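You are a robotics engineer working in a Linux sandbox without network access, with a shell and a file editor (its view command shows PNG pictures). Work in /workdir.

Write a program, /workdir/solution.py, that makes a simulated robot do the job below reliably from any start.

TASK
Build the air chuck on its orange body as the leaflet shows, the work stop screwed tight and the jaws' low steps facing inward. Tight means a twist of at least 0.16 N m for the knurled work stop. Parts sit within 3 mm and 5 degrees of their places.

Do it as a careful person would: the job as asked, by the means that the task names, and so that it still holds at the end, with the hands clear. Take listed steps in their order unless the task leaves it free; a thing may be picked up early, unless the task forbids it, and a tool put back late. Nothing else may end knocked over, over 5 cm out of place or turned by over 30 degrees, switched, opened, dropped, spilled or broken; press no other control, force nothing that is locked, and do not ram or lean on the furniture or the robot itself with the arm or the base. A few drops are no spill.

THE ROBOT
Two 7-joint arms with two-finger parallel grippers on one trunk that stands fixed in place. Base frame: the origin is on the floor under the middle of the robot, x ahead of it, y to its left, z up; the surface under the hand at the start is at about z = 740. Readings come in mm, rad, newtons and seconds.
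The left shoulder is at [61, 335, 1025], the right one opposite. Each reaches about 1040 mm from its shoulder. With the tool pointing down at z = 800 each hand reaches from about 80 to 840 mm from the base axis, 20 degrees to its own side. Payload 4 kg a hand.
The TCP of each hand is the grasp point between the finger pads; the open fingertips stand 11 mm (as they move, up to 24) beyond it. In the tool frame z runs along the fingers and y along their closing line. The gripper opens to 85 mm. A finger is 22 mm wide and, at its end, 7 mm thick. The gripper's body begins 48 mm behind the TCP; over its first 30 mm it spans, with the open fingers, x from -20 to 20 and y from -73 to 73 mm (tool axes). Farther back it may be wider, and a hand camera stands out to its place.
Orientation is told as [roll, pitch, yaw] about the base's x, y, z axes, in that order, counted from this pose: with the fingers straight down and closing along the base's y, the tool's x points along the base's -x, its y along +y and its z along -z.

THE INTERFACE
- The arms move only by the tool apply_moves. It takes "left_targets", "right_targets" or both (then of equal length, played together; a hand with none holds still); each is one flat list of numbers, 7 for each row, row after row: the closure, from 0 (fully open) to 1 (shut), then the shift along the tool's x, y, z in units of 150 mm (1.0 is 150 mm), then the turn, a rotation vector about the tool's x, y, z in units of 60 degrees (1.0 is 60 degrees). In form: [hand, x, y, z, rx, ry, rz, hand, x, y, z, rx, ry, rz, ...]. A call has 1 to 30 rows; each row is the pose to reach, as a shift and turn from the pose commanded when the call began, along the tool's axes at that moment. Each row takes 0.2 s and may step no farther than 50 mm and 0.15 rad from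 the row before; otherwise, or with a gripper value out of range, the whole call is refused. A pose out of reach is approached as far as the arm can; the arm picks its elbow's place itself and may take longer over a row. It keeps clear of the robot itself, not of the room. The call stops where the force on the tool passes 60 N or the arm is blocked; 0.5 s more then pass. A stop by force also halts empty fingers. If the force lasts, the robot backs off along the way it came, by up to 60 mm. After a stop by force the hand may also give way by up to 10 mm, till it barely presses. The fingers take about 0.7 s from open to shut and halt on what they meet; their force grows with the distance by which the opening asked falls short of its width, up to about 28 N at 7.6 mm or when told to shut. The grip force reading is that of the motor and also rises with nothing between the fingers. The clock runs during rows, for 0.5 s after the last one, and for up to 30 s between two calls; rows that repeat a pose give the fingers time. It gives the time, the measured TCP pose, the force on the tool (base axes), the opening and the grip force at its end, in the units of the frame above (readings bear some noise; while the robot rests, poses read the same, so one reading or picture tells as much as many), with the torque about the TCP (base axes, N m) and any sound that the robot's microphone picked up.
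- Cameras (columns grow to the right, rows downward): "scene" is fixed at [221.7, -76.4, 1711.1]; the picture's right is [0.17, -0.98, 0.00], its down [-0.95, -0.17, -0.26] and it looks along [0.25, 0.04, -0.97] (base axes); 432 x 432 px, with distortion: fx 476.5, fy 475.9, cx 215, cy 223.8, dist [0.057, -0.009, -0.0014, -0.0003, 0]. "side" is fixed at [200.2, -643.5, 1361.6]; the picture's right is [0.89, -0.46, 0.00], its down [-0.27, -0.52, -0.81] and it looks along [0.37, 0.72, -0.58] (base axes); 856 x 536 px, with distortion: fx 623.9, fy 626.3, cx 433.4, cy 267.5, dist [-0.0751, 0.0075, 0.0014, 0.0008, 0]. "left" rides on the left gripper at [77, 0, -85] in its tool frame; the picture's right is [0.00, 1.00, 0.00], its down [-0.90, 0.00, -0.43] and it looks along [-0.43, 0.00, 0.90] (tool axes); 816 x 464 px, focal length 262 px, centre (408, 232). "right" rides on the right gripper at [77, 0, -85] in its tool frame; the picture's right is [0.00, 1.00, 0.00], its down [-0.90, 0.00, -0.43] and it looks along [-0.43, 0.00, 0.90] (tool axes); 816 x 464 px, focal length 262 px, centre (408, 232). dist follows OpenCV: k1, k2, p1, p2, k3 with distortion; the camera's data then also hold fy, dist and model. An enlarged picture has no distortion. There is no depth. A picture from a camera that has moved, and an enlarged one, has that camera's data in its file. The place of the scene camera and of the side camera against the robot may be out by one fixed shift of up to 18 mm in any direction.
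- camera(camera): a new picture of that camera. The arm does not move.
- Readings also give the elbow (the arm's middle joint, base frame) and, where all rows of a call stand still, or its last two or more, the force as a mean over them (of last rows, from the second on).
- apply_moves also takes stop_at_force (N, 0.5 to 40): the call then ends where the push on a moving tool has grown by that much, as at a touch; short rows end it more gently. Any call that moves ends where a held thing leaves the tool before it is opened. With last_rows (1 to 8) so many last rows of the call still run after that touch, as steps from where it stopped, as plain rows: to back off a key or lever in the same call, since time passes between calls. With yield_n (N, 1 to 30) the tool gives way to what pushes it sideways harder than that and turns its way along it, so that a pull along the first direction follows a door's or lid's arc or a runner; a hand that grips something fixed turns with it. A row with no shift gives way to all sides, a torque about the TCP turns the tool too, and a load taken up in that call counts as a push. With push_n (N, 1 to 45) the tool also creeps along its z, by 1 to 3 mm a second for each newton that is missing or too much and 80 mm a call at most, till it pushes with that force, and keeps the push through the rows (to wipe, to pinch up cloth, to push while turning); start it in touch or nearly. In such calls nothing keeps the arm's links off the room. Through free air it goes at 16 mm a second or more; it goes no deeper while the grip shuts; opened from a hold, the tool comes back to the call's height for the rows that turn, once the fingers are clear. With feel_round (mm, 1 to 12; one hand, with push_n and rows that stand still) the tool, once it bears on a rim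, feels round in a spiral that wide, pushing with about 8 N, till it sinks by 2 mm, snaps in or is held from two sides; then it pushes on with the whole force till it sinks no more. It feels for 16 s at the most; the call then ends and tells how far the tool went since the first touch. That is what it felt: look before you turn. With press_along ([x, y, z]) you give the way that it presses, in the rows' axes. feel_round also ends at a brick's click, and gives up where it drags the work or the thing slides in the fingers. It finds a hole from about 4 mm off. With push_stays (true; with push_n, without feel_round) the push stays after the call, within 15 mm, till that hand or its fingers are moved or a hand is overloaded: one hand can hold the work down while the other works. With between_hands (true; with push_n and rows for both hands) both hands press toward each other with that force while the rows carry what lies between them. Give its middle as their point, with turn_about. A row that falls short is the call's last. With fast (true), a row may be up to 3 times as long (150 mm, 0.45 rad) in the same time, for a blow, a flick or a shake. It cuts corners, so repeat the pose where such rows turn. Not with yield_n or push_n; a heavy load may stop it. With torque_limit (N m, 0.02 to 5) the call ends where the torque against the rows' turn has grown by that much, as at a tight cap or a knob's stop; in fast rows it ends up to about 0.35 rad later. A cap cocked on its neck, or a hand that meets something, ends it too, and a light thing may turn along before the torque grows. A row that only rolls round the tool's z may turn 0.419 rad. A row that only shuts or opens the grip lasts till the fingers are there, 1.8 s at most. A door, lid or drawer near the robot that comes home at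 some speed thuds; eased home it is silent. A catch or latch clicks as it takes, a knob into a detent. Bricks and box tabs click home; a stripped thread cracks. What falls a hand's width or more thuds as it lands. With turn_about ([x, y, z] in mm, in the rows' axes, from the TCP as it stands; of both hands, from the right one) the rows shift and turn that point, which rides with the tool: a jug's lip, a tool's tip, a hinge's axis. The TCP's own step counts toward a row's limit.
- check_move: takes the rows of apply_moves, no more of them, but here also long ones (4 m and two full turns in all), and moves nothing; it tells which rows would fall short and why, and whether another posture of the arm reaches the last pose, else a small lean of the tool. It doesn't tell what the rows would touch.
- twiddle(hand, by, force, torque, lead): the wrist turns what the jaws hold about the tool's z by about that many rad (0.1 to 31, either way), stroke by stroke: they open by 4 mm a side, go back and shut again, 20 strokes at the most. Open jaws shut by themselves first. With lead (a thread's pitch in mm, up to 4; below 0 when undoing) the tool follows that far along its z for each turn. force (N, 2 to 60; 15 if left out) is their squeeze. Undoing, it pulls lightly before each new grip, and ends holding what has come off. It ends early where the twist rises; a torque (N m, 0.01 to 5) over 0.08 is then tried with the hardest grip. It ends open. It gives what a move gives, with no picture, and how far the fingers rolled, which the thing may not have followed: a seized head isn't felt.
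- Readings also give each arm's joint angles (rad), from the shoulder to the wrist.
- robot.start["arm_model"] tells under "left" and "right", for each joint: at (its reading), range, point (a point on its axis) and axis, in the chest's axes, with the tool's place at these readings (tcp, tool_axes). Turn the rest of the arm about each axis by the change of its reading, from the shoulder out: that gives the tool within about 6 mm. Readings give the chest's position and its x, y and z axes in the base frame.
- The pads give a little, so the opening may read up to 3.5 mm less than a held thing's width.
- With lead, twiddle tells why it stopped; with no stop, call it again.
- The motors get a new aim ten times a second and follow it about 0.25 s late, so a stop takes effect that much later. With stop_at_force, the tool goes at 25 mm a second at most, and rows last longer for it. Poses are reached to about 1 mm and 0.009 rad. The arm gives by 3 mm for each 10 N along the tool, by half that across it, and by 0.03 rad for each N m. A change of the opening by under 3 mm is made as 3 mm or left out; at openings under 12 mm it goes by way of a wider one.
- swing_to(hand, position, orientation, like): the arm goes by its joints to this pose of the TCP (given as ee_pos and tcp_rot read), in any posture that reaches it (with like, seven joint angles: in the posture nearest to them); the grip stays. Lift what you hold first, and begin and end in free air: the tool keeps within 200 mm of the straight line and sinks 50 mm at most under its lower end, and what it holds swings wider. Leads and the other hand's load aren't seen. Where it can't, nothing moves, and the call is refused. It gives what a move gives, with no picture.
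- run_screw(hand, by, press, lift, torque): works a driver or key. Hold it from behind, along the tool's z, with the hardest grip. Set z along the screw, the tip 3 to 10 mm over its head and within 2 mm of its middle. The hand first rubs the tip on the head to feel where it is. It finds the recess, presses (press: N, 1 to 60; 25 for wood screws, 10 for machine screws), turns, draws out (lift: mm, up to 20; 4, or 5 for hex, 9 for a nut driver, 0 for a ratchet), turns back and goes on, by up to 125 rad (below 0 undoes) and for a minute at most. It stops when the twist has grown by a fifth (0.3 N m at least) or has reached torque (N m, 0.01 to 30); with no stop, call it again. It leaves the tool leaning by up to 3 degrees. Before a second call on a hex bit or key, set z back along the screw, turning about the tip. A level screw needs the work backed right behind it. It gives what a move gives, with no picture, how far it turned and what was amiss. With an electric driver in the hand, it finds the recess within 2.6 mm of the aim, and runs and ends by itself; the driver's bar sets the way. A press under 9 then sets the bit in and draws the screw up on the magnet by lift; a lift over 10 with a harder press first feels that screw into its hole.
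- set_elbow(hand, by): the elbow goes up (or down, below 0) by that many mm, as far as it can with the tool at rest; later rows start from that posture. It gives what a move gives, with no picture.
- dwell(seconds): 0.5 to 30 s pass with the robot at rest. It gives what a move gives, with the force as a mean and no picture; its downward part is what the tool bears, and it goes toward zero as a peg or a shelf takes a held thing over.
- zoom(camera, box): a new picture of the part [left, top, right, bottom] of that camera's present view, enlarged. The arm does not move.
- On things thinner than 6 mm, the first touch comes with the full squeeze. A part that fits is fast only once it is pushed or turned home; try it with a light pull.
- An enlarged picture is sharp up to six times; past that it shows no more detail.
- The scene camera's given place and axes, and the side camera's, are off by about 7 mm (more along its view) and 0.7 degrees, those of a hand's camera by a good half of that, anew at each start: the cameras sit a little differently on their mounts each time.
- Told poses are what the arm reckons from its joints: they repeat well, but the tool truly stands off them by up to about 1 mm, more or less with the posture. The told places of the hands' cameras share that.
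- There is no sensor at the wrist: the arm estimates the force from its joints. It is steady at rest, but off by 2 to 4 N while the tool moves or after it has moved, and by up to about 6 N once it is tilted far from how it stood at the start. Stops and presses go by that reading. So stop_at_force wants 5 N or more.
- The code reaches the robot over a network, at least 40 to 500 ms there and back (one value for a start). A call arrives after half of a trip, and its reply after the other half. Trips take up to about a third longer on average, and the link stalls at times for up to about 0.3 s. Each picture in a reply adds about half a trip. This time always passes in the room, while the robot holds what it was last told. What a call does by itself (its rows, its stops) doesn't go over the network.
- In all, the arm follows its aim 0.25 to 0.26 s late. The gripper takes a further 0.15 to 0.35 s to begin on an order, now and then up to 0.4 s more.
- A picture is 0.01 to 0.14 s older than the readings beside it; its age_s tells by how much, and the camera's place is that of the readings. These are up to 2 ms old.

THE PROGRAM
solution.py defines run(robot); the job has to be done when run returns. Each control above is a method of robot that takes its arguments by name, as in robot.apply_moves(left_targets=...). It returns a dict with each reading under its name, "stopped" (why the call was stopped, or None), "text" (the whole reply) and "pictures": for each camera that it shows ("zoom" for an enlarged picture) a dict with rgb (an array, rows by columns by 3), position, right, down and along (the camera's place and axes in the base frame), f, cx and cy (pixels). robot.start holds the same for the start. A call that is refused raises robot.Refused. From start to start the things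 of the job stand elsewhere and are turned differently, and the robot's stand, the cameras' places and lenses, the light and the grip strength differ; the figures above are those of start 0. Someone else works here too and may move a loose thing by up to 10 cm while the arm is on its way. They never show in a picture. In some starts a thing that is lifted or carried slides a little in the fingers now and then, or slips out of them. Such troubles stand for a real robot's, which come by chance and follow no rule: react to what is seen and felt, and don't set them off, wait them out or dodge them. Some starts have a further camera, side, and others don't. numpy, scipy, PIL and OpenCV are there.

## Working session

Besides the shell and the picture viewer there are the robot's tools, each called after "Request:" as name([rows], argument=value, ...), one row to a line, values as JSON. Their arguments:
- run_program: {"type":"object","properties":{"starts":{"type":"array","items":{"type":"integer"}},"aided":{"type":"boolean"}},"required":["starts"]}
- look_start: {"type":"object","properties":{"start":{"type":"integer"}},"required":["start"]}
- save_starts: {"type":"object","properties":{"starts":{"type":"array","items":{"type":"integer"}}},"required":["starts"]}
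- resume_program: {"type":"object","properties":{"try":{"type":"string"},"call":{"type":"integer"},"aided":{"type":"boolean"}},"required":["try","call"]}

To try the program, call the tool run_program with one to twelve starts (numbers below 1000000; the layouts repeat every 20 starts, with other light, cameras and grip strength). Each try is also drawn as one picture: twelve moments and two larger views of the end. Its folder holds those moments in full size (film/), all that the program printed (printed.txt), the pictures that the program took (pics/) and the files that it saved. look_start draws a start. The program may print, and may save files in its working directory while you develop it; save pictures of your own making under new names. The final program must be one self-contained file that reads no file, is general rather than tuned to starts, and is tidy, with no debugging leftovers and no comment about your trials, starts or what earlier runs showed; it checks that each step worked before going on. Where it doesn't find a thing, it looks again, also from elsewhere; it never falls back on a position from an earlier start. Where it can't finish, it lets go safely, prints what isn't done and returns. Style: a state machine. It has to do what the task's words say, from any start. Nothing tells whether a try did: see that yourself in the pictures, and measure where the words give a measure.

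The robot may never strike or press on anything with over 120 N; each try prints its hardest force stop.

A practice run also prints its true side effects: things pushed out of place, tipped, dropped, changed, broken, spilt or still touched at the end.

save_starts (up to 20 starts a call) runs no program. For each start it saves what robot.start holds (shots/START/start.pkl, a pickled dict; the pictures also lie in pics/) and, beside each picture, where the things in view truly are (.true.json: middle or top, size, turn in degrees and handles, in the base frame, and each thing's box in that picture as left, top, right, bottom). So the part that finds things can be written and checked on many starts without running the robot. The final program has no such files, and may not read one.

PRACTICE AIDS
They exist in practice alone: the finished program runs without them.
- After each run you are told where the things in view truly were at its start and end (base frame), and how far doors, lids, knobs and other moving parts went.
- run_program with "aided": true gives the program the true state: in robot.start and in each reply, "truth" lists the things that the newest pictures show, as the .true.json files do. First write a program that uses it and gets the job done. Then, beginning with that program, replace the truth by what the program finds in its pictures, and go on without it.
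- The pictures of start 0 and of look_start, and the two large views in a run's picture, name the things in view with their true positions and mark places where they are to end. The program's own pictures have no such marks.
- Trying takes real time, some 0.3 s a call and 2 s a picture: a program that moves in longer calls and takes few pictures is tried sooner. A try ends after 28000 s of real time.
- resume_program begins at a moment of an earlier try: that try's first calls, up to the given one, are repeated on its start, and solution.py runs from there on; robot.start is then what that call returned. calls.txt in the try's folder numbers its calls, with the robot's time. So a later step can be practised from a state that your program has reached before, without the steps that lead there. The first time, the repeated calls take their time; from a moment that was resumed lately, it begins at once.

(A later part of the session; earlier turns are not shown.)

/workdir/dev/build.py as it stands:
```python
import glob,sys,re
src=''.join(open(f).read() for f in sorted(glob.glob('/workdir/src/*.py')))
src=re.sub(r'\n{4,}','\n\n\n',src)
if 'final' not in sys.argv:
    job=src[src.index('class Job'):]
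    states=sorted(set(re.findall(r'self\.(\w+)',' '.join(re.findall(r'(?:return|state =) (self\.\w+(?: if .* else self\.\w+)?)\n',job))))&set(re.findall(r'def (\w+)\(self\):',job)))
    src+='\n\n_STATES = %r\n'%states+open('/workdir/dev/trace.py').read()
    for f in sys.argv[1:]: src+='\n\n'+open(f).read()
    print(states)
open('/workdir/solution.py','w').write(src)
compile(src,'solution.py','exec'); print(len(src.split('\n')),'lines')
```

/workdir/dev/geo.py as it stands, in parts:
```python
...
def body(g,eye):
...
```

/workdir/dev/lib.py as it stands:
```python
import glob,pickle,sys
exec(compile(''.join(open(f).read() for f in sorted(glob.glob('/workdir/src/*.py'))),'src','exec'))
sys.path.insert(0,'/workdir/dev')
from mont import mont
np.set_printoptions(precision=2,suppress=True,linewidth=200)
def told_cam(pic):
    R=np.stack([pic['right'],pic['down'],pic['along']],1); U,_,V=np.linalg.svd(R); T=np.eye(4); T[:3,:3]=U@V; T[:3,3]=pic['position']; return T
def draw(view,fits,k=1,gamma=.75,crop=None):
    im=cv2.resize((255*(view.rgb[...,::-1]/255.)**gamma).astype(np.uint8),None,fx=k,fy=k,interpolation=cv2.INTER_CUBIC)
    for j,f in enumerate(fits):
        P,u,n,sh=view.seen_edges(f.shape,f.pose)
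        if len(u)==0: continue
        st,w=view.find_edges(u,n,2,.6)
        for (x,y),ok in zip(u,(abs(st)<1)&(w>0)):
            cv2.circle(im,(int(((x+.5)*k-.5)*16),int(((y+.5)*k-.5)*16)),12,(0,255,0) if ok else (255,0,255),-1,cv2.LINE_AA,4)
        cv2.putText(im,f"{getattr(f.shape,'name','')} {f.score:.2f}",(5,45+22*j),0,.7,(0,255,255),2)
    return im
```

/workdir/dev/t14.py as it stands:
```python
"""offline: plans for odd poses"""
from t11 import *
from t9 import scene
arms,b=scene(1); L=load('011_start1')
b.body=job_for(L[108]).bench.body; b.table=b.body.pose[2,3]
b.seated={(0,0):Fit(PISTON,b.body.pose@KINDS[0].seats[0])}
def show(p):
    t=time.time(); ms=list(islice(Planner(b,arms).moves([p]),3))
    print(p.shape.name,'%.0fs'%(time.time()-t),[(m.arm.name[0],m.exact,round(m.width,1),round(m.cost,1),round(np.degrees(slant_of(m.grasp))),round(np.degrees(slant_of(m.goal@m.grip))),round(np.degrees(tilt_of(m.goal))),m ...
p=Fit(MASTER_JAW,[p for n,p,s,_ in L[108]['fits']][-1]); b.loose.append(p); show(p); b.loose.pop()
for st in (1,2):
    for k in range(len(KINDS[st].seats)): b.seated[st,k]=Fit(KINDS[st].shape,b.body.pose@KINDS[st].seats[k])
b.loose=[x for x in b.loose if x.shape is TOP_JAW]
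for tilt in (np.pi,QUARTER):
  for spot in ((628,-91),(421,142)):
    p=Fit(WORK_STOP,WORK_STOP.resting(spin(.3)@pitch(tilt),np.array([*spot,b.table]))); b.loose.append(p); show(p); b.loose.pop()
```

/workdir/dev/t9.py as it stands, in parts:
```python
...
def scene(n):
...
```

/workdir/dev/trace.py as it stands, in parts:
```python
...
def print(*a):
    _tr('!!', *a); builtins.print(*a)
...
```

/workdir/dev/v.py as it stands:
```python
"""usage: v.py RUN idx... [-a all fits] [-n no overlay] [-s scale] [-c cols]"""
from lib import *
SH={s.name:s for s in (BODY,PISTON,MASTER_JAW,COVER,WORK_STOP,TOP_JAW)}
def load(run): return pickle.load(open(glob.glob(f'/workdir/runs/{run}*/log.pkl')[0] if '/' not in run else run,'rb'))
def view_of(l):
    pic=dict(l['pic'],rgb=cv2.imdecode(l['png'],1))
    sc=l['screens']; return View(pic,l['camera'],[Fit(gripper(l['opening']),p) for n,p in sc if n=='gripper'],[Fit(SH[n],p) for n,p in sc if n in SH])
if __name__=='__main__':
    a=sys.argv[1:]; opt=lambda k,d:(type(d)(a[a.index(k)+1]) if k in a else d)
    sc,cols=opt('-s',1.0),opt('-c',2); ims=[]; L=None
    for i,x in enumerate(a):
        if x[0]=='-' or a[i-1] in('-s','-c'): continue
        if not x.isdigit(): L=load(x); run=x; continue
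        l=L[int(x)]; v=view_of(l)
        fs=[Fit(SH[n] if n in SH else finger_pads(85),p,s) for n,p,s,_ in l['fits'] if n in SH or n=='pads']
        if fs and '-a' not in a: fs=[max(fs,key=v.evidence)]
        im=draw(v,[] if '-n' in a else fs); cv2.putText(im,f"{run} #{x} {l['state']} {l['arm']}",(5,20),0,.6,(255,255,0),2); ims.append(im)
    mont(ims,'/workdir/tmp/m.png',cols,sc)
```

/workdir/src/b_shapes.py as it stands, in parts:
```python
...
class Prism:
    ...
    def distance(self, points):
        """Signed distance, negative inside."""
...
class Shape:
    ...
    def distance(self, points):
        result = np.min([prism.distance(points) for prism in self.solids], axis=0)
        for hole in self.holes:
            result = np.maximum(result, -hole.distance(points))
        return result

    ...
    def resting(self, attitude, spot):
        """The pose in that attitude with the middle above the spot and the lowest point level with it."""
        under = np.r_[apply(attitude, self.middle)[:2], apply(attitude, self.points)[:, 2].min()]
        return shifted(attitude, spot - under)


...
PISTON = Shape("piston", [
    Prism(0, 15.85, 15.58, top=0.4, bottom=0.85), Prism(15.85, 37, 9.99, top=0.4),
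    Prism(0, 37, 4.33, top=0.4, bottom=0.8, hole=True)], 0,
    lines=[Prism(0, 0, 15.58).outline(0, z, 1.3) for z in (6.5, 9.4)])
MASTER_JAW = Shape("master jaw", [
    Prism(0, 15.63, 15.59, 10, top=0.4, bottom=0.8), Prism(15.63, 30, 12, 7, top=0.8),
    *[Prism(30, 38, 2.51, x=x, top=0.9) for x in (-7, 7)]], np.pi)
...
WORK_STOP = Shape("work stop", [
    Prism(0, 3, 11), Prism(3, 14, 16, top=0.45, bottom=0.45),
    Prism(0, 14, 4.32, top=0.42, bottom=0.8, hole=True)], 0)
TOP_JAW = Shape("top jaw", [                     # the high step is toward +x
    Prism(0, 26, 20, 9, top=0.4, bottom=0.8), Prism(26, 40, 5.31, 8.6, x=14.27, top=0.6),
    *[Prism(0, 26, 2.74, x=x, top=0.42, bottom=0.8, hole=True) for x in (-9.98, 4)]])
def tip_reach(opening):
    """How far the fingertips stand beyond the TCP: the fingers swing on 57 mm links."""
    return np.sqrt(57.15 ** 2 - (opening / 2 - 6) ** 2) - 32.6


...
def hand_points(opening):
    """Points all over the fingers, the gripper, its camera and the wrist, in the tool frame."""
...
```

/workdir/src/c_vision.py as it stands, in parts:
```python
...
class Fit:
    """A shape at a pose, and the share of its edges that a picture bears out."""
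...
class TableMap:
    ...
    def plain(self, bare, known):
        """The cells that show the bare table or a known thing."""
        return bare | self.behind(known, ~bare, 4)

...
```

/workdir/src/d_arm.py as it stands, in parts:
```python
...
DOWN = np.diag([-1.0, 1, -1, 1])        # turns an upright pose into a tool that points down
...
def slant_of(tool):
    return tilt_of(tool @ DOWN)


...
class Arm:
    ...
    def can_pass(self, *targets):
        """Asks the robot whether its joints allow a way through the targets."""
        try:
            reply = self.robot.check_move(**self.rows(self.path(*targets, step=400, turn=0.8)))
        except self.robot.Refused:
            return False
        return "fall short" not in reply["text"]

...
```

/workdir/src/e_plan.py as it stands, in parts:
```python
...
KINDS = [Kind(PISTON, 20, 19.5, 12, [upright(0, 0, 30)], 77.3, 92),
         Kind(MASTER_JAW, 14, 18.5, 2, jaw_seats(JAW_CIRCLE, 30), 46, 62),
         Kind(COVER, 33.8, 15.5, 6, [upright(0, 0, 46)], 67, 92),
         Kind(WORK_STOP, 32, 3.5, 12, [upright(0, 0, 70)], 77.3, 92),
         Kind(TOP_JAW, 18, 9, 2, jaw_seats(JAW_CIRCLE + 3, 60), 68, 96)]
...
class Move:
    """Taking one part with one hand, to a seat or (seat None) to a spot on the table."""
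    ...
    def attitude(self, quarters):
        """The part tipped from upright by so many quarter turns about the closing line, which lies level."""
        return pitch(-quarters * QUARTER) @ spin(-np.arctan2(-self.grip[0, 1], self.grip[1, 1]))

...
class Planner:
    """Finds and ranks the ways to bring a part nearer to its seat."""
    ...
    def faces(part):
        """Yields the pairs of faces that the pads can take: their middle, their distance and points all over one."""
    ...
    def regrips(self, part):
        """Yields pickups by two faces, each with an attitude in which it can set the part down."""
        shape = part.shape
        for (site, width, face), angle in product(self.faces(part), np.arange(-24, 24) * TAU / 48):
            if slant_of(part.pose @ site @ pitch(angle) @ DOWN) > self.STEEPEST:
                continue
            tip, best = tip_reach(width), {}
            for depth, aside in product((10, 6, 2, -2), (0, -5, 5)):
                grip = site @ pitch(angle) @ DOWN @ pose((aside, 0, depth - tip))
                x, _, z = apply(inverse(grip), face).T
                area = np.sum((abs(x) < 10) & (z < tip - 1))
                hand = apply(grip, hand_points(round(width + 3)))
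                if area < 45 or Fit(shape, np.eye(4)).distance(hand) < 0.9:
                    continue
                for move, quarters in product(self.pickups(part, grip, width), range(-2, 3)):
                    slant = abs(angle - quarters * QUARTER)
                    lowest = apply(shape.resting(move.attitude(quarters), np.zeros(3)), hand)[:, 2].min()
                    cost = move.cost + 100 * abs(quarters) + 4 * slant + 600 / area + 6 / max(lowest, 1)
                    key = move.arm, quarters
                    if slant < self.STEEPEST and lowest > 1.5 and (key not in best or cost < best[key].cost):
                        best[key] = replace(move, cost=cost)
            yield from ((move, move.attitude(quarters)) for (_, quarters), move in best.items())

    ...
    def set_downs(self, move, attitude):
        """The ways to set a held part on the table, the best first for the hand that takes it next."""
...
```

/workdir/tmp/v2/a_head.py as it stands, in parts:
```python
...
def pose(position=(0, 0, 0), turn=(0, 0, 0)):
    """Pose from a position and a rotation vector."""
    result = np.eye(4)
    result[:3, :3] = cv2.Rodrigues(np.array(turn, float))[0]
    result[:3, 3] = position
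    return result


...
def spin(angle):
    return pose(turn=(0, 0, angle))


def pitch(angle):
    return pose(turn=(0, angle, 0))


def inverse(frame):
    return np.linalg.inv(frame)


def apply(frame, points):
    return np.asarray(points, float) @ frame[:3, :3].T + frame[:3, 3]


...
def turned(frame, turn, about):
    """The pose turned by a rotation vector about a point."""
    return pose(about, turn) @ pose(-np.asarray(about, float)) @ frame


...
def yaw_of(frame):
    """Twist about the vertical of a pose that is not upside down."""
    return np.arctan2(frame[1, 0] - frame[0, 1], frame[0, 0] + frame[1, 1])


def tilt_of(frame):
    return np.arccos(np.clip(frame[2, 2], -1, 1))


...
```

```bash
cd /workdir && sed -i 's/product((10, 6, 2, -2), (0, -5, 5))/product((10, 7, 4, 1), (0, -4, 4, -8, 8))/; s/if area < 45 or/if area < 35 or/' src/e_plan.py && python3 dev/t14.py
```

```text
master jaw 4s [('l', False, np.float64(25.7), np.float64(1.9), 0, 0, 94, [547.0, 127.0, 756.0], [512.0, 59.0, 822.0]), ('l', False, np.float64(25.7), np.float64(1.9), 0, 0, 94, [522.0, 138.0, 756.0], [512.0, 59.0, 822.0]), ('r', False, np.float64(25.7), np.float64(1.9), 0, 0, 94, [608.0, -97.0, 756.0], [512.0, 59.0, 822.0])]
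work stop 6s [('r', True, 32, np.float64(6.9), 52, 38, 90, [600.0, -178.0, 756.0], [625.0, -104.0, 765.0]), ('r', True, 32, np.float64(7.1), 52, 38, 90, [570.0, -223.0, 756.0], [625.0, -104.0, 765.0]), ('l', True, 32, np.float64(7.6), 53, 38, 90, [588.0, 226.0, 756.0], [615.0, -95.0, 765.0])]
work stop 6s [('l', True, 32, np.float64(7.2), 52, 38, 90, [477.0, 199.0, 756.0], [417.0, 155.0, 765.0]), ('l', True, 32, np.float64(7.3), 52, 38, 90, [435.0, 183.0, 756.0], [417.0, 155.0, 765.0]), ('l', True, 32, np.float64(7.3), 53, 38, 90, [477.0, 199.0, 756.0], [424.0, 155.0, 765.0])]
work stop 4s [('r', True, 32, np.float64(3.6), 0, 0, 90, [615.0, -103.0, 756.0], [629.0, -91.0, 772.0]), ('r', True, 32, np.float64(3.7), 0, 0, 90, [620.0, -115.0, 756.0], [629.0, -91.0, 772.0]), ('r', True, 32, np.float64(3.6), 0, 0, 90, [615.0, -103.0, 756.0], [626.0, -92.0, 772.0])]
work stop 5s [('l', True, 32, np.float64(4.3), 38, 52, 0, [480.0, 205.0, 740.0], [439.0, 147.0, 771.0]), ('l', True, 32, np.float64(4.4), 38, 52, 0, [480.0, 250.0, 740.0], [439.0, 147.0, 771.0]), ('l', True, 32, np.float64(3.7), 45, 45, 0, [435.0, 190.0, 740.0], [440.0, 148.0, 769.0])]
```

```bash
cd /workdir && python3 dev/build.py dev/drop.py
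```

```text
['aim', 'calibrate', 'carry', 'check', 'choose', 'find_body', 'finish', 'give_up', 'insert', 'inspect', 'level', 'pick', 'recover', 'release', 'screw', 'set_down', 'survey']
1626 lines
```

Request:
run_program(starts=[2,4,5], aided=true)

```text
start 2: the program ran to its end; ended at 2669 s after 1187 calls; force stops 0; side effects: none; picture: runs/012_start2/film.png
truly, at the start (base frame, mm): chuck piston middle [435.0, 238.0, 759.0], turned -9.0 degrees; chuck cover middle [626.0, 219.0, 752.0], turned 154.0 degrees; master jaw middle [506.0, -120.0, 759.0], turned -96.0 degrees; stepped top jaw middle [545.0, -185.0, 760.0], turned 161.0 degrees; master jaw middle [491.0, -71.0, 759.0], turned 157.0 degrees; stepped top jaw middle [589.0, -347.0, 760.0], turned 8.0 degrees; master jaw middle [469.0, 30.0, 759.0], turned -53.0 degrees; stepped top jaw middle [700.0, -61.0, 760.0], turned -164.0 degrees; knurled work stop middle [431.0, 86.0, 747.0], turned 97.0 degrees; soft jaw pack middle [465.0, 422.0, 750.0], turned -4.0 degrees; brown sample mailer right inner wall middle [450.0, 521.0, 741.0], turned to 0.0 degrees (shut 90.0, open 0.0); brown sample mailer right wall top middle [450.0, 554.0, 741.0], turned to 0.0 degrees (shut 90.0, open 0.0); brown sample mailer right outer wall middle [450.0, 588.0, 741.0], turned to -0.0 degrees (shut 90.0, open 0.0)
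truly, at the end (base frame, mm): chuck piston middle [585.0, -20.0, 788.0], turned -37.0 degrees; chuck cover middle [626.0, 219.0, 752.0], turned 154.0 degrees; master jaw middle [566.0, -53.0, 789.0], turned -120.0 degrees; stepped top jaw middle [545.0, -185.0, 760.0], turned 161.0 degrees; master jaw middle [525.0, 115.0, 750.0], turned -180.0 degrees; stepped top jaw middle [589.0, -347.0, 760.0], turned 8.0 degrees; master jaw middle [409.0, 67.0, 749.0], turned -142.0 degrees; stepped top jaw middle [700.0, -61.0, 760.0], turned -164.0 degrees; knurled work stop middle [436.0, 100.0, 747.0], turned 51.0 degrees; orange plug middle [445.0, -558.0, 748.0], turned 0.0 degrees; green plug middle [493.0, -558.0, 748.0], turned 0.0 degrees; blue plug middle [541.0, -558.0, 748.0], turned 0.0 degrees; air chuck leaflet middle [854.0, 7.0, 873.0], turned -95.0 degrees; soft jaw pack middle [465.0, 422.0, 750.0], turned -4.0 degrees
truly, parts that move: brown sample mailer right inner wall turns from 90 (shut) to 0 (open) degrees: 0 at the start, 0 to 0 on the way, 0 at the end; brown sample mailer right wall top turns from 90 (shut) to 0 (open) degrees: 0 at the start, 0 to 0 on the way, 0 at the end; brown sample mailer right outer wall turns from 90 (shut) to 0 (open) degrees: -0 at the start, -0 to -0 on the way, -0 at the end; brown sample mailer right front ear turns from 90 (shut) to 0 (open) degrees: -0 at the start, -0 to -0 on the way, -0 at the end; brown sample mailer right back ear turns from 90 (shut) to 0 (open) degrees: 0 at the start, 0 to 0 on the way, 0 at the end; brown sample mailer right lid wing turns from 90 (shut) to 0 (open) degrees: 0 at the start, 0 to 0 on the way, 0 at the end
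Setback in carry: dropped on purpose
Setback in pick: the piston is no longer where it was
Setback in carry: dropped on purpose
Setback in carry: dropped on purpose
Not done. Still to be put in or made fast: 2 x master jaw, 1 x cover, 1 x work stop, 3 x top jaw

start 4: the program ran to its end; ended at 2475 s after 1238 calls; force stops 0; side effects: none; picture: runs/012_start4/film.png
truly, at the start (base frame, mm): chuck piston middle [513.0, -138.0, 759.0], turned 179.0 degrees; chuck cover middle [425.0, 200.0, 752.0], turned -88.0 degrees; master jaw middle [531.0, -189.0, 759.0], turned -74.0 degrees; stepped top jaw middle [452.0, -90.0, 760.0], turned 53.0 degrees; master jaw middle [591.0, -77.0, 759.0], turned -22.0 degrees; stepped top jaw middle [355.0, 24.0, 760.0], turned 33.0 degrees; master jaw middle [309.0, -195.0, 759.0], turned -133.0 degrees; stepped top jaw middle [571.0, -297.0, 760.0], turned 89.0 degrees; knurled work stop middle [560.0, 149.0, 747.0], turned 96.0 degrees; air chuck leaflet middle [749.0, 40.0, 873.0], turned -86.0 degrees; blue plug middle [441.0, -507.0, 748.0], turned 0.0 degrees; green plug middle [393.0, -507.0, 748.0], turned 0.0 degrees; orange plug middle [345.0, -507.0, 748.0], turned 0.0 degrees
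truly, at the end (base frame, mm): chuck piston middle [485.0, 30.0, 788.0], turned 154.0 degrees; chuck cover middle [461.0, 239.0, 752.0], turned -86.0 degrees; master jaw middle [466.0, 63.0, 789.0], turned -60.0 degrees; stepped top jaw middle [452.0, -90.0, 760.0], turned 53.0 degrees; master jaw middle [555.0, -170.0, 750.0], turned 45.0 degrees; stepped top jaw middle [355.0, 24.0, 760.0], turned 33.0 degrees; master jaw middle [466.0, -2.0, 789.0], turned -120.0 degrees; stepped top jaw middle [571.0, -297.0, 760.0], turned 89.0 degrees; knurled work stop middle [560.0, 149.0, 747.0], turned 96.0 degrees; soft jaw pack middle [365.0, 472.0, 750.0], turned -4.0 degrees; air chuck leaflet middle [749.0, 40.0, 873.0], turned -86.0 degrees; brown sample mailer right inner wall middle [350.0, 571.0, 741.0], turned to 0.0 degrees (shut 90.0, open 0.0); brown sample mailer right wall top middle [350.0, 604.0, 741.0], turned to 0.0 degrees (shut 90.0, open 0.0); brown sample mailer right outer wall middle [350.0, 638.0, 741.0], turned to -0.0 degrees (shut 90.0, open 0.0); brown sample mailer right back ear middle [435.0, 647.0, 741.0], turned to 0.0 degrees (shut 90.0, open 0.0); blue plug middle [441.0, -507.0, 748.0], turned 0.0 degrees
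truly, parts that move: brown sample mailer right inner wall turns from 90 (shut) to 0 (open) degrees: 0 at the start, 0 to 0 on the way, 0 at the end; brown sample mailer right wall top turns from 90 (shut) to 0 (open) degrees: 0 at the start, 0 to 0 on the way, 0 at the end; brown sample mailer right outer wall turns from 90 (shut) to 0 (open) degrees: -0 at the start, -0 to -0 on the way, -0 at the end; brown sample mailer right back ear turns from 90 (shut) to 0 (open) degrees: 0 at the start, 0 to 0 on the way, 0 at the end; brown sample mailer right front ear turns from 90 (shut) to 0 (open) degrees: -0 at the start, -0 to -0 on the way, -0 at the end; brown sample mailer right lid wing turns from 90 (shut) to 0 (open) degrees: 0 at the start, 0 to 0 on the way, 0 at the end
Setback in carry: dropped on purpose
Setback in carry: dropped on purpose
Setback in carry: dropped on purpose
Setback in carry: dropped on purpose
Not done. Still to be put in or made fast: 1 x master jaw, 1 x cover, 1 x work stop, 3 x top jaw

start 5: the program ran to its end; ended at 2186 s after 680 calls; force stops 0; side effects: none; picture: runs/012_start5/film.png
truly, at the start (base frame, mm): chuck piston middle [534.0, 118.0, 759.0], turned 116.0 degrees; chuck cover middle [643.0, 46.0, 752.0], turned 88.0 degrees; master jaw middle [605.0, -222.0, 759.0], turned -121.0 degrees; stepped top jaw middle [564.0, -280.0, 760.0], turned -64.0 degrees; master jaw middle [408.0, -73.0, 759.0], turned 160.0 degrees; stepped top jaw middle [518.0, -434.0, 760.0], turned 56.0 degrees; master jaw middle [543.0, -345.0, 759.0], turned -49.0 degrees; stepped top jaw middle [450.0, -263.0, 760.0], turned 7.0 degrees; knurled work stop middle [508.0, -196.0, 747.0], turned -110.0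 degrees; orange plug middle [445.0, -657.0, 748.0], turned 0.0 degrees; green plug middle [493.0, -657.0, 748.0], turned 0.0 degrees; blue plug middle [541.0, -657.0, 748.0], turned 0.0 degrees; soft jaw pack middle [465.0, 322.0, 750.0], turned -4.0 degrees
truly, at the end (base frame, mm): chuck piston middle [585.0, -120.0, 788.0], turned -34.0 degrees; chuck cover middle [585.0, -119.0, 798.0], turned 30.0 degrees; master jaw middle [566.0, -152.0, 789.0], turned -120.0 degrees; stepped top jaw middle [565.0, -155.0, 820.0], turned -120.0 degrees; master jaw middle [566.0, -87.0, 789.0], turned 120.0 degrees; stepped top jaw middle [565.0, -84.0, 820.0], turned 120.0 degrees; master jaw middle [623.0, -120.0, 789.0], turned 0.0 degrees; stepped top jaw middle [626.0, -120.0, 820.0], turned 0.0 degrees; knurled work stop middle [585.0, -120.0, 817.0], turned 22.0 degrees; brown sample mailer right inner wall middle [450.0, 421.0, 741.0], turned to 0.0 degrees (shut 90.0, open 0.0); soft jaw pack middle [465.0, 322.0, 750.0], turned -4.0 degrees; brown sample mailer right wall top middle [450.0, 454.0, 741.0], turned to 0.0 degrees (shut 90.0, open 0.0); brown sample mailer right outer wall middle [450.0, 488.0, 741.0], turned to -0.0 degrees (shut 90.0, open 0.0); brown sample mailer right front ear middle [364.0, 497.0, 741.0], turned to -0.0 degrees (shut 90.0, open 0.0); brown sample mailer right back ear middle [535.0, 497.0, 741.0], turned to 0.0 degrees (shut 90.0, open 0.0); brown sample mailer front wall middle [363.0, 617.0, 741.0], turned to 0.0 degrees (shut 90.0, open 0.0)
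truly, parts that move: brown sample mailer right inner wall turns from 90 (shut) to 0 (open) degrees: 0 at the start, 0 to 0 on the way, 0 at the end; brown sample mailer right wall top turns from 90 (shut) to 0 (open) degrees: 0 at the start, 0 to 0 on the way, 0 at the end; brown sample mailer right outer wall turns from 90 (shut) to 0 (open) degrees: -0 at the start, -0 to -0 on the way, -0 at the end; brown sample mailer right front ear turns from 90 (shut) to 0 (open) degrees: -0 at the start, -0 to -0 on the way, -0 at the end; brown sample mailer right back ear turns from 90 (shut) to 0 (open) degrees: 0 at the start, 0 to 0 on the way, 0 at the end; brown sample mailer front wall turns from 90 (shut) to 0 (open) degrees: 0 at the start, 0 to 0 on the way, 0 at the end
Setback in carry: dropped on purpose
Setback in carry: dropped on purpose
Setback in carry: dropped on purpose
Setback in pick: the fingers do not hold the master jaw
Setback in carry: the right arm stopped short: stopped in row 5 (right hand): the held thing left the tool; the commanded pose is now the measured one
Setback in carry: the right arm stopped short: stopped in row 5 (right hand): the held thing left the tool; the commanded pose is now the measured one
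Setback in carry: dropped on purpose
Setback in carry: dropped on purpose
Setback in carry: dropped on purpose
Setback in carry: dropped on purpose
Setback in carry: dropped on purpose
Setback in carry: the right arm stopped short: stopped in row 9 (right hand): the held thing left the tool; the commanded pose is now the measured one
Setback in pick: the top jaw lies otherwise than it seemed
Setback in carry: dropped on purpose
The chuck is built: all parts are in their places and the work stop is tight.
```

```bash
cd /workdir; python3 dev/s.py 012 | cut -c1-170 | awk '{k=$0; if(k==p){c++} else {if(c)print "   x"c; c=0; print} p=k}' | head -150 | cut -c1-140 | awk 'NR<28 || /^012/ || (NR>100 && NR<125)'
```

```text
012_start2 FAIL cpu 734 gaps -0.1..0.0 miss 0.5 ['pick#30 piston 0.02', 'pick#30 piston 0.01', 'pick#30 piston 0.05', 'pick#30 piston 0.00',
  !! DROPPED piston over table tilt 30 [468.13 203.85 822.18] [left piston 0]
  !! Setback in carry: dropped on purpose [left piston 0]
  !! Setback in pick: the piston is no longer where it was [right piston 0]
  !! DROPPED master jaw over table tilt 33 [457.67  27.24 822.47] [right master jaw 1]
  !! Setback in carry: dropped on purpose [right master jaw 1]
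  !!   truth master jaw [411.0, 65.0, 750.0] tilt 90 yaw -145.0 [right master jaw 1]
  !! DROPPED master jaw over table tilt 30 [489.38 -63.06 820.35] [left master jaw 0]
  !! Setback in carry: dropped on purpose [left master jaw 0]
  !!   truth master jaw [468.0, 64.0, 750.0] tilt 90 yaw 45.0 [left master jaw 0]
  !!   truth master jaw [409.0, 67.0, 749.0] tilt 102 yaw -142.0 [left master jaw 0]
  !! Not done. Still to be put in or made fast: 2 x master jaw, 1 x cover, 1 x work stop, 3 x top jaw [left master jaw None]
012_start4 FAIL cpu 633 gaps -0.5..0.0 miss 0.5 []
  !! DROPPED piston over chuck tilt 4 [491.36  35.97 850.34] [left piston 0]
  !! Setback in carry: dropped on purpose [left piston 0]
  !!   truth chuck piston [564.0, 100.0, 754.0] tilt 105 yaw 95.0 [left piston 0]
    pick left piston None cost 4.1 margin 6.0 w 31 slants 15 0
    pick left piston None cost 3.8 margin 6.0 w 20 slants 45 45
  !! DROPPED master jaw over table tilt 31 [594.93 -64.06 821.61] [right master jaw 2]
  !! Setback in carry: dropped on purpose [right master jaw 2]
  !!   truth master jaw [624.0, -99.0, 754.0] tilt 104 yaw 39.0 [right master jaw 2]
  !! DROPPED master jaw over table tilt 20 [ 524.94 -145.49  819.66] [right master jaw 0]
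  !! Setback in carry: dropped on purpose [right master jaw 0]
  !!   truth master jaw [624.0, -99.0, 754.0] tilt 104 yaw 39.0 [right master jaw 0]
    pick right master jaw None cost 3.5 margin 6.0 w 20 slants 14 0
    pick right master jaw None cost 4.1 margin 6.0 w 14 slants 45 45
  !! DROPPED master jaw over chuck tilt 9 [527.66  -1.64 839.53] [left master jaw 2]
012_start5 OK cpu 751 gaps -1.0..0.1 miss 0.9 ['pick#142 top jaw 0.50']
```

```bash
cd /workdir && grep -n "can_pass" runs/012_start2/trace.txt | sed -n 1,40p | cut -c1-120; grep -c "can_pass.*False" runs/012_start*/trace.txt
```

```text
runs/012_start2/trace.txt:0
runs/012_start4/trace.txt:8
runs/012_start5/trace.txt:4
```

```bash
cd /workdir && grep -n -A75 "409.0, 67.0, 749.0" runs/012_start2/trace.txt | grep -E "==|#|hold" | cut -c1-150 | head -48; grep "== pick" runs/012_start4/trace.txt | tail -3
```

```text
286-      #48 piston 0.21 ev-103 [459.91  63.66 758.06] yaw -0.1 tilt 0.0
287-      #48 master jaw 0.40 ev57 [469.28  58.05 757.35] yaw 44.9 tilt 0.4
288-      #48 work stop 0.33 ev-2 [460.05  63.42 746.39] yaw 0.0 tilt 0.0
289-      #48 top jaw 0.26 ev-63 [465.03  56.69 760.63] yaw -37.0 tilt 0.0
290-      #48 master jaw 0.83 ev352 [468.05  63.33 750.77] yaw 45.5 tilt 90.1
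291-      #48 master jaw 0.84 ev356 [468.05  63.33 750.78] yaw 45.5 tilt 90.1
292-      #48 master jaw 0.51 ev123 [452.48  79.   750.41] yaw -135.2 tilt 89.8
293-      #48 master jaw 0.84 ev354 [468.05  63.32 750.78] yaw 45.5 tilt 90.1
294-      #48 master jaw 0.84 ev356 [468.05  63.33 750.77] yaw -134.5 tilt 90.1
295-      #48 master jaw 0.53 ev120 [468.43  66.59 748.17] yaw -52.6 tilt 101.1
296-      #48 master jaw 0.54 ev133 [466.67  62.94 753.52] yaw -65.8 tilt 98.0
297-      #48 master jaw 0.55 ev142 [466.74  63.07 753.07] yaw -65.9 tilt 97.9
298-== choose  cpu 98
299-== pick ('left', 'master jaw', None, 'cost 3.9 margin 6.0 w 24 slants 0 0') cpu 102
303-      #49 master jaw 0.89 ev376 [467.99  64.1  750.02] yaw 45.1 tilt 90.3
304-      #49 master jaw 0.89 ev378 [467.99  64.1  750.02] yaw -134.9 tilt 90.3
308-== carry  cpu 103
312-== set_down  cpu 103
313-      #50 master jaw 0.80 ev196 [524.84 115.99 774.06] yaw -179.7 tilt 89.9
314-      hold True shift [0.38 0.26 0.31] turn [ 0.16  0.06 -0.36]
318-== choose  cpu 104
319-== pick ('left', 'master jaw', None, 'cost 3.1 margin 6.0 w 31 slants 0 0') cpu 109
321-      #51 master jaw 0.87 ev363 [524.84 114.79 750.21] yaw -179.8 tilt 90.1
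322-      #51 master jaw 0.87 ev366 [524.85 114.79 750.21] yaw -179.8 tilt 90.1
326-== carry  cpu 112
330-== set_down  cpu 112
331-      #52 master jaw 0.84 ev345 [524.68 115.36 773.98] yaw -179.8 tilt 90.1
332-      hold True shift [ 0.16 -0.01  0.33] turn [ 0.18 -0.18  0.26]
336-== choose  cpu 112
337-== pick ('left', 'master jaw', None, 'cost 3.1 margin 6.0 w 31 slants 0 0') cpu 115
339-      #53 master jaw 0.86 ev357 [525.33 114.47 750.23] yaw -179.9 tilt 90.1
340-      #53 master jaw 0.86 ev355 [525.33 114.47 750.23] yaw -179.9 tilt 90.1
344-== carry  cpu 116
348-== set_down  cpu 116
349-      #54 master jaw 0.84 ev345 [524.96 115.8  774.79] yaw -179.6 tilt 90.0
350-      hold True shift [ 0.33  0.   -0.23] turn [0.26 0.05 0.18]
354-== choose  cpu 116
355-== pick ('left', 'master jaw', None, 'cost 3.1 margin 6.0 w 31 slants 0 0') cpu 121
357-      #55 master jaw 0.86 ev360 [525.37 114.83 750.18] yaw 179.7 tilt 90.2
358-      #55 master jaw 0.86 ev360 [525.37 114.83 750.18] yaw 179.7 tilt 90.2
== pick ('right', 'master jaw', None, 'cost 3.1 margin 6.0 w 31 slants 0 0') cpu 617
== pick ('right', 'master jaw', None, 'cost 3.1 margin 6.0 w 31 slants 0 0') cpu 622
== pick ('right', 'master jaw', None, 'cost 3.1 margin 6.0 w 31 slants 0 0') cpu 628
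```

```bash
cd /workdir && cat > dev/t15.py <<'E'
from t11 import *
from t9 import scene
arms,b=scene(2); L=load('012_start2')
p=Fit(MASTER_JAW,L[55]['fits'][0][1]); print(p.pose)
b.seated={(0,0):Fit(PISTON,b.body.pose@KINDS[0].seats[0])}
b.loose=[x for x in b.loose if x.shape not in(MASTER_JAW,PISTON)]+[p]
P=Planner(b,arms)
print([(w,round(np.degrees(yaw_of(s)))) for s,w,_ in P.faces(p)])
r=sorted(P.regrips(p),key=lambda f:f[0].cost)
for m,a in r[:12]: print(m.arm.name,m.width,round(m.cost,1),round(np.degrees(slant_of(m.grasp))),round(np.degrees(tilt_of(a))),len(P.set_downs(m,a)))
for yaw in range(0,360,30):
    q=Fit(MASTER_JAW,turned(p.pose,(0,0,np.radians(yaw)),p.middle)); b.loose[-1]=q
    r=[(m,a) for m,a in P.regrips(q) if tilt_of(a)<.01]; print(yaw,len(r),[(m.arm.name[0],m.width,round(m.cost,1),round(np.degrees(slant_of(m.grasp))),len(P.set_downs(m,a))) for m,a in sorted(r,key=lambda f:f[0].cost)[:3]])
E
python3 dev/t15.py
```

```text
[[ -1.    -0.     0.   525.35]
 [  0.     0.     1.    95.83]
 [ -0.     1.    -0.   750.23]
 [  0.     0.     0.     1.  ]]
[(31.18, 90), (31.18, -90), (24, 90), (24, -90)]
right 31.18 103.9 0 90 128
right 31.18 103.9 0 90 128
left 31.18 103.9 0 90 128
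left 31.18 103.9 0 90 128
left 31.18 105.2 7 90 128
left 31.18 105.2 7 90 128
left 31.18 105.2 8 90 128
left 31.18 105.2 8 90 128
right 31.18 105.2 7 90 128
right 31.18 105.2 7 90 128
right 31.18 105.2 8 90 128
right 31.18 105.2 8 90 128
0 0 []
30 0 []
60 0 []
90 0 []
120 0 []
150 0 []
180 0 []
210 0 []
240 0 []
270 0 []
300 0 []
330 0 []
```

```bash
cd /workdir && diff tmp/v2/e_plan.py src/e_plan.py | sed -n 1,200p | grep -A14 -n "regrips\|for depth" | head -10; sed -n '/def regrips/,/def pinches/p' src/e_plan.py; cat >> dev/t15.py <<'E'
shape=MASTER_JAW; part=p
for (site,width,face),angle in product(list(P.faces(p))[::2],np.radians([-52,-45,-38,38,45,52])):
    if slant_of(part.pose @ site @ pitch(angle) @ DOWN) > P.STEEPEST: continue
    tip=tip_reach(width)
    for depth, aside in product((10,4,1,-2), (0,-8,8)):
        grip = site @ pitch(angle) @ DOWN @ pose((aside, 0, depth - tip))
        x, _, z = apply(inverse(grip), face).T
        area = np.sum((abs(x) < 10) & (z < tip - 1))
        hand = apply(grip, hand_points(round(width + 3)))
        m=Move(None,p,grip,width,0,0)
        if abs(angle)==np.radians(45): print(width,np.degrees(angle),depth,aside,area,round(Fit(shape, np.eye(4)).distance(hand),2),round(apply(p.pose,hand)[:,2].min()-740,1),round(apply(shape.resting(m.attitude(0), np.zeros(3)), hand)[:, 2].min(),1))
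E
python3 dev/t15.py | tail -24
```

```text
44:<         pickups = sorted((found for part in parts for found in self.regrips(part)), key=lambda found: found[0].cost)
45-<         for pickup, quarters in islice(pickups, 60):
46-<             yield from islice(self.set_downs(pickup, quarters), 2)
47----
48:>         for ways in (self.regrips, self.pinches):
49->             pickups = sorted((found for part in parts for found in ways(part)), key=lambda found: found[0].cost)
50->             for pickup, attitude in islice(pickups, 60):
51->                 yield from islice(self.set_downs(pickup, attitude), 2)
52-183,187d210
53-<     @staticmethod
    def regrips(self, part):
        """Yields pickups by two faces, each with an attitude in which it can set the part down."""
        shape = part.shape
        for (site, width, face), angle in product(self.faces(part), np.arange(-24, 24) * TAU / 48):
            if slant_of(part.pose @ site @ pitch(angle) @ DOWN) > self.STEEPEST:
                continue
            tip, best = tip_reach(width), {}
            for depth, aside in product((10, 7, 4, 1), (0, -4, 4, -8, 8)):
                grip = site @ pitch(angle) @ DOWN @ pose((aside, 0, depth - tip))
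                x, _, z = apply(inverse(grip), face).T
                area = np.sum((abs(x) < 10) & (z < tip - 1))
                hand = apply(grip, hand_points(round(width + 3)))
                if area < 35 or Fit(shape, np.eye(4)).distance(hand) < 0.9:
                    continue
                for move, quarters in product(self.pickups(part, grip, width), range(-2, 3)):
                    slant = abs(angle - quarters * QUARTER)
                    lowest = apply(shape.resting(move.attitude(quarters), np.zeros(3)), hand)[:, 2].min()
                    cost = move.cost + 100 * abs(quarters) + 4 * slant + 600 / area + 6 / max(lowest, 1)
                    key = move.arm, quarters
                    if slant < self.STEEPEST and lowest > 1.5 and (key not in best or cost < best[key].cost):
                        best[key] = replace(move, cost=cost)
            yield from ((move, move.attitude(quarters)) for (_, quarters), move in best.items())

    def pinches(self, part):
31.18 45.0 10 0 289 1.41 -4.5 -6.9
31.18 45.0 10 -8 191 1.41 1.1 -12.5
31.18 45.0 10 8 200 1.41 -10.2 -1.2
31.18 45.0 4 0 214 1.41 -0.3 -2.6
31.18 45.0 4 -8 151 1.41 5.4 -8.3
31.18 45.0 4 8 140 1.41 -6.0 3.0
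31.18 45.0 1 0 160 1.41 1.8 -0.5
31.18 45.0 1 -8 119 1.41 7.5 -6.1
31.18 45.0 1 8 99 1.41 -3.9 5.2
31.18 45.0 -2 0 91 1.41 3.9 1.6
31.18 45.0 -2 -8 71 1.41 9.6 -4.0
31.18 45.0 -2 8 55 1.41 -1.8 7.3
24 45.0 10 0 195 -2.09 -4.6 8.1
24 45.0 10 -8 140 -2.09 1.0 2.4
24 45.0 10 8 129 -1.88 -10.3 13.7
24 45.0 4 0 151 -2.09 -0.4 12.3
24 45.0 4 -8 105 -2.09 5.3 6.7
24 45.0 4 8 97 1.5 -6.1 18.0
24 45.0 1 0 91 -1.17 1.7 14.5
24 45.0 1 -8 66 -1.65 7.4 8.8
24 45.0 1 8 61 1.5 -4.0 20.1
24 45.0 -2 0 45 0.95 3.8 16.6
24 45.0 -2 -8 36 0.67 9.5 10.9
24 45.0 -2 8 33 1.5 -1.8 22.2
```

```bash
cd /workdir && sed -i 's/product((10, 7, 4, 1), (0, -4, 4, -8, 8))/product((10, 6, 3, 1, -1, -3), (0, -3, 3, -7, 7))/' src/e_plan.py && cat > dev/t16.py <<'E'
"""offline: every resting attitude must have a way up"""
from t11 import *
from t9 import scene
arms,b=scene(2); b.plain[:]=True
cases=[(PISTON,105,0),(PISTON,90,0),(PISTON,180,0),(MASTER_JAW,90,90),(MASTER_JAW,102,90),(MASTER_JAW,90,0),(MASTER_JAW,104,0),(MASTER_JAW,140,90),(MASTER_JAW,180,0),(WORK_STOP,90,0),(WORK_STOP,180,0),
 (TOP_JAW,90,0),(TOP_JAW,90,90),(TOP_JAW,90,180),(TOP_JAW,154,180),(TOP_JAW,180,0)]
for shape,tilt,side in cases[int(sys.argv[1])::2]:
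    t=time.time()
    p=Fit(shape,shape.resting(spin(1.5)@pitch(np.radians(tilt))@spin(np.radians(side)),np.array([450,150,740.]))); b.loose=[p]; P=Planner(b,arms)
    r=sorted(P.regrips(p),key=lambda f:f[0].cost)
    print(shape.name,tilt,side,len(r),[(m.arm.name[0],m.width,round(m.cost,1),round(np.degrees(slant_of(m.grasp))),round(np.degrees(tilt_of(a))),len(P.set_downs(m,a))) for m,a in r[:6:2]],'%.0fs'%(time.time()-t),flush=True)
E
(python3 dev/t16.py 0 > tmp/a.txt & python3 dev/t16.py 1 > tmp/b.txt; wait; sort tmp/a.txt tmp/b.txt | sed 's/np.float64//g')
```

```text
master jaw 102 90 74 [('l', 31.18, (104.8), 12, 90, 128), ('r', 31.18, (104.9), 12, 90, 128), ('l', 31.18, (105.0), 5, 90, 128)] 2s
master jaw 104 0 83 [('l', 14, (14.0), 52, 0, 89), ('l', 20, (103.4), 14, 90, 128), ('l', 20, (103.5), 7, 90, 128)] 2s
master jaw 140 90 112 [('l', 31.18, (107.6), 50, 90, 128), ('l', 31.18, (107.7), 42, 90, 128), ('l', 31.18, (107.8), 35, 90, 128)] 3s
master jaw 180 0 124 [('l', 20, (109.2), 38, 90, 92), ('l', 20, (109.3), 45, 90, 104), ('l', 20, (109.5), 52, 90, 111)] 3s
master jaw 90 0 99 [('l', 14, (11.7), 52, 0, 109), ('l', 14, (12.3), 38, 0, 90), ('l', 20, (12.9), 52, 0, 109)] 2s
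master jaw 90 90 95 [('l', 31.18, (14.5), 52, 0, 105), ('l', 31.18, (15.8), 45, 0, 105), ('l', 24, (16.7), 38, 0, 96)] 2s
piston 105 0 206 [('l', 19.98, (15.6), 53, 0, 90), ('l', 19.98, (106.0), 7, 90, 128), ('l', 19.98, (106.1), 15, 90, 128)] 5s
piston 180 0 406 [('r', 31.16, (112.5), 53, 90, 101), ('l', 31.16, (112.5), 52, 90, 112), ('r', 31.16, (112.6), 52, 90, 105)] 14s
piston 90 0 238 [('l', 19.98, (12.2), 38, 0, 99), ('l', 19.98, (12.3), 45, 0, 96), ('l', 19.98, (12.7), 52, 0, 111)] 3s
top jaw 154 180 173 [('l', 18, (106.2), 12, 90, 98), ('l', 18, (106.2), 19, 90, 93), ('l', 18, (106.2), 27, 90, 114)] 3s
top jaw 180 0 181 [('l', 18, (108.0), 38, 90, 98), ('l', 18, (108.1), 45, 90, 104), ('l', 18, (108.3), 52, 90, 114)] 4s
top jaw 90 0 120 [('l', 18, (9.0), 38, 0, 100), ('l', 18, (9.1), 45, 0, 103), ('l', 18, (9.4), 52, 0, 108)] 2s
top jaw 90 180 134 [('l', 18, (9.0), 38, 0, 100), ('l', 18, (9.1), 45, 0, 103), ('l', 18, (9.4), 52, 0, 108)] 3s
top jaw 90 90 61 [('l', 40, (10.9), 38, 0, 97), ('l', 40, (10.9), 45, 0, 95), ('l', 40, (103.7), 0, 90, 128)] 1s
work stop 180 0 338 [('r', 32, (123.0), 53, 90, 101), ('r', 32, (123.1), 52, 90, 101), ('l', 32, (123.3), 52, 90, 104)] 3s
work stop 90 0 92 [('l', 32, (18.7), 38, 0, 100), ('l', 32, (22.6), 45, 0, 99), ('l', 32, (107.4), 0, 90, 128)] 2ssrc:591: RuntimeWarning: overflow encountered in multiply
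src:591: RuntimeWarning: overflow encountered in multiply
```

```bash
cd /workdir && python3 dev/s.py 012_start5 | cut -c1-150
```

```text
012_start5 OK cpu 751 gaps -1.0..0.1 miss 0.9 ['pick#142 top jaw 0.50']
  !! DROPPED piston over table tilt 36 [552.71  85.8  823.31] [right piston 0]
  !! Setback in carry: dropped on purpose [right piston 0]
  !!   truth chuck piston [547.0, -4.0, 754.0] tilt 105 yaw 97.0 [right piston 0]
    pick right piston None cost 3.9 margin 6.0 w 20 slants 7 7
    pick right piston None cost 4.2 margin 6.0 w 20 slants 38 52
  !! DROPPED master jaw over table tilt 27 [ 612.48 -227.8   821.62] [right master jaw 2]
  !! Setback in carry: dropped on purpose [right master jaw 2]
  !!   truth master jaw [587.0, -257.0, 756.0] tilt 90 yaw 157.0 [right master jaw 2]
  !! DROPPED master jaw over chuck tilt 11 [ 616.57 -120.04  839.81] [right master jaw 0]
  !! Setback in carry: dropped on purpose [right master jaw 0]
  !!   truth master jaw [587.0, -257.0, 756.0] tilt 90 yaw 157.0 [right master jaw 0]
  !!   truth master jaw [621.0, -111.0, 796.0] tilt 73 yaw 7.0 [right master jaw 0]
  !! Setback in pick: the fingers do not hold the master jaw [right master jaw None]
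  !!   truth master jaw [587.0, -257.0, 756.0] tilt 90 yaw 157.0 [right master jaw None]
  !!   truth master jaw [623.0, -112.0, 792.0] tilt 56 yaw 0.0 [right master jaw None]
  !!   truth master jaw [587.0, -257.0, 756.0] tilt 90 yaw 157.0 [right master jaw None]
  !!   truth master jaw [623.0, -112.0, 792.0] tilt 56 yaw 0.0 [right master jaw None]
  !!   truth master jaw [587.0, -257.0, 756.0] tilt 90 yaw 157.0 [right master jaw None]
  !!   truth master jaw [623.0, -112.0, 792.0] tilt 56 yaw 0.0 [right master jaw None]
    pick right master jaw None cost 4.4 margin 2.3 w 24 slants 4 52
  !! Setback in carry: the right arm stopped short: stopped in row 5 (right hand): the held thing left the tool; the commanded pose is now the measure
  !!   truth master jaw [615.0, -253.0, 750.0] tilt 90 yaw -91.0 [right master jaw None]
  !! Setback in carry: the right arm stopped short: stopped in row 5 (right hand): the held thing left the tool; the commanded pose is now the measure
  !! DROPPED master jaw over chuck tilt 3 [ 625.51 -181.61  849.67] [right master jaw 2]
  !! Setback in carry: dropped on purpose [right master jaw 2]
  !! DROPPED cover over table tilt 13 [643.04  25.68 813.11] [right cover 0]
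  !! Setback in carry: dropped on purpose [right cover 0]
    pick right work stop 0 cost 4.8 margin 6.0 w 32 slants 1 0
  !! DROPPED work stop over table tilt 43 [ 510.29 -180.82  812.22] [right work stop 0]
  !! Setback in carry: dropped on purpose [right work stop 0]
  !!   truth knurled work stop [579.0, -242.0, 747.0] tilt 180 yaw -168.0 [right work stop 0]
    pick right work stop None cost 6.6 margin 6.0 w 32 slants 53 38
    pick right work stop None cost 2.7 margin 6.0 w 32 slants 52 38
    tw ['fingers rolled: 16.057', 'strokes: 6']
    tw ['fingers rolled: 14.486', 'strokes: 6']
    tw ['fingers rolled: 3.002', 'strokes: 3', 'stopped: the twist at the wrist rose to the torque asked for']
  !! DROPPED top jaw over table tilt 27 [ 569.05 -281.47  821.65] [right top jaw 2]
  !! Setback in carry: dropped on purpose [right top jaw 2]
  !!   truth stepped top jaw [649.0, -358.0, 749.0] tilt 90 yaw -32.0 [right top jaw 2]
  !! DROPPED top jaw over chuck tilt 10 [553.59 -98.5  855.13] [right top jaw 1]
  !! Setback in carry: dropped on purpose [right top jaw 1]
  !!   truth stepped top jaw [649.0, -358.0, 749.0] tilt 90 yaw -32.0 [right top jaw 1]
  !!   truth stepped top jaw [491.0, -85.0, 749.0] tilt 90 yaw -38.0 [right top jaw 1]
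    pick right top jaw None cost 4.0 margin 6.0 w 40 slants 39 52
  !! Setback in carry: the right arm stopped short: stopped in row 9 (right hand): the held thing left the tool; the commanded pose is now the measure
  !!   truth stepped top jaw [603.0, -288.0, 760.0] tilt 90 yaw 99.0 [right top jaw 2]
  !!   truth stepped top jaw [491.0, -85.0, 749.0] tilt 90 yaw -38.0 [right top jaw 2]
    pick right top jaw None cost 3.5 margin 6.0 w 18 slants 45 45
    pick left top jaw None cost 3.9 margin 2.0 w 40 slants 13 0
  !! Setback in pick: the top jaw lies otherwise than it seemed [left top jaw None]
  !!   truth stepped top jaw [496.0, 55.0, 749.0] tilt 90 yaw -60.0 [right top jaw None]
    pick left top jaw None cost 4.1 margin 6.0 w 40 slants 38 52
  !! DROPPED top jaw over chuck tilt 11 [ 556.23 -116.1   856.2 ] [left top jaw 1]
  !! Setback in carry: dropped on purpose [left top jaw 1]
  !!   truth stepped top jaw [455.0, -70.0, 749.0] tilt 90 yaw -76.0 [left top jaw 1]
    pick left top jaw None cost 3.8 margin 6.0 w 40 slants 39 52
```

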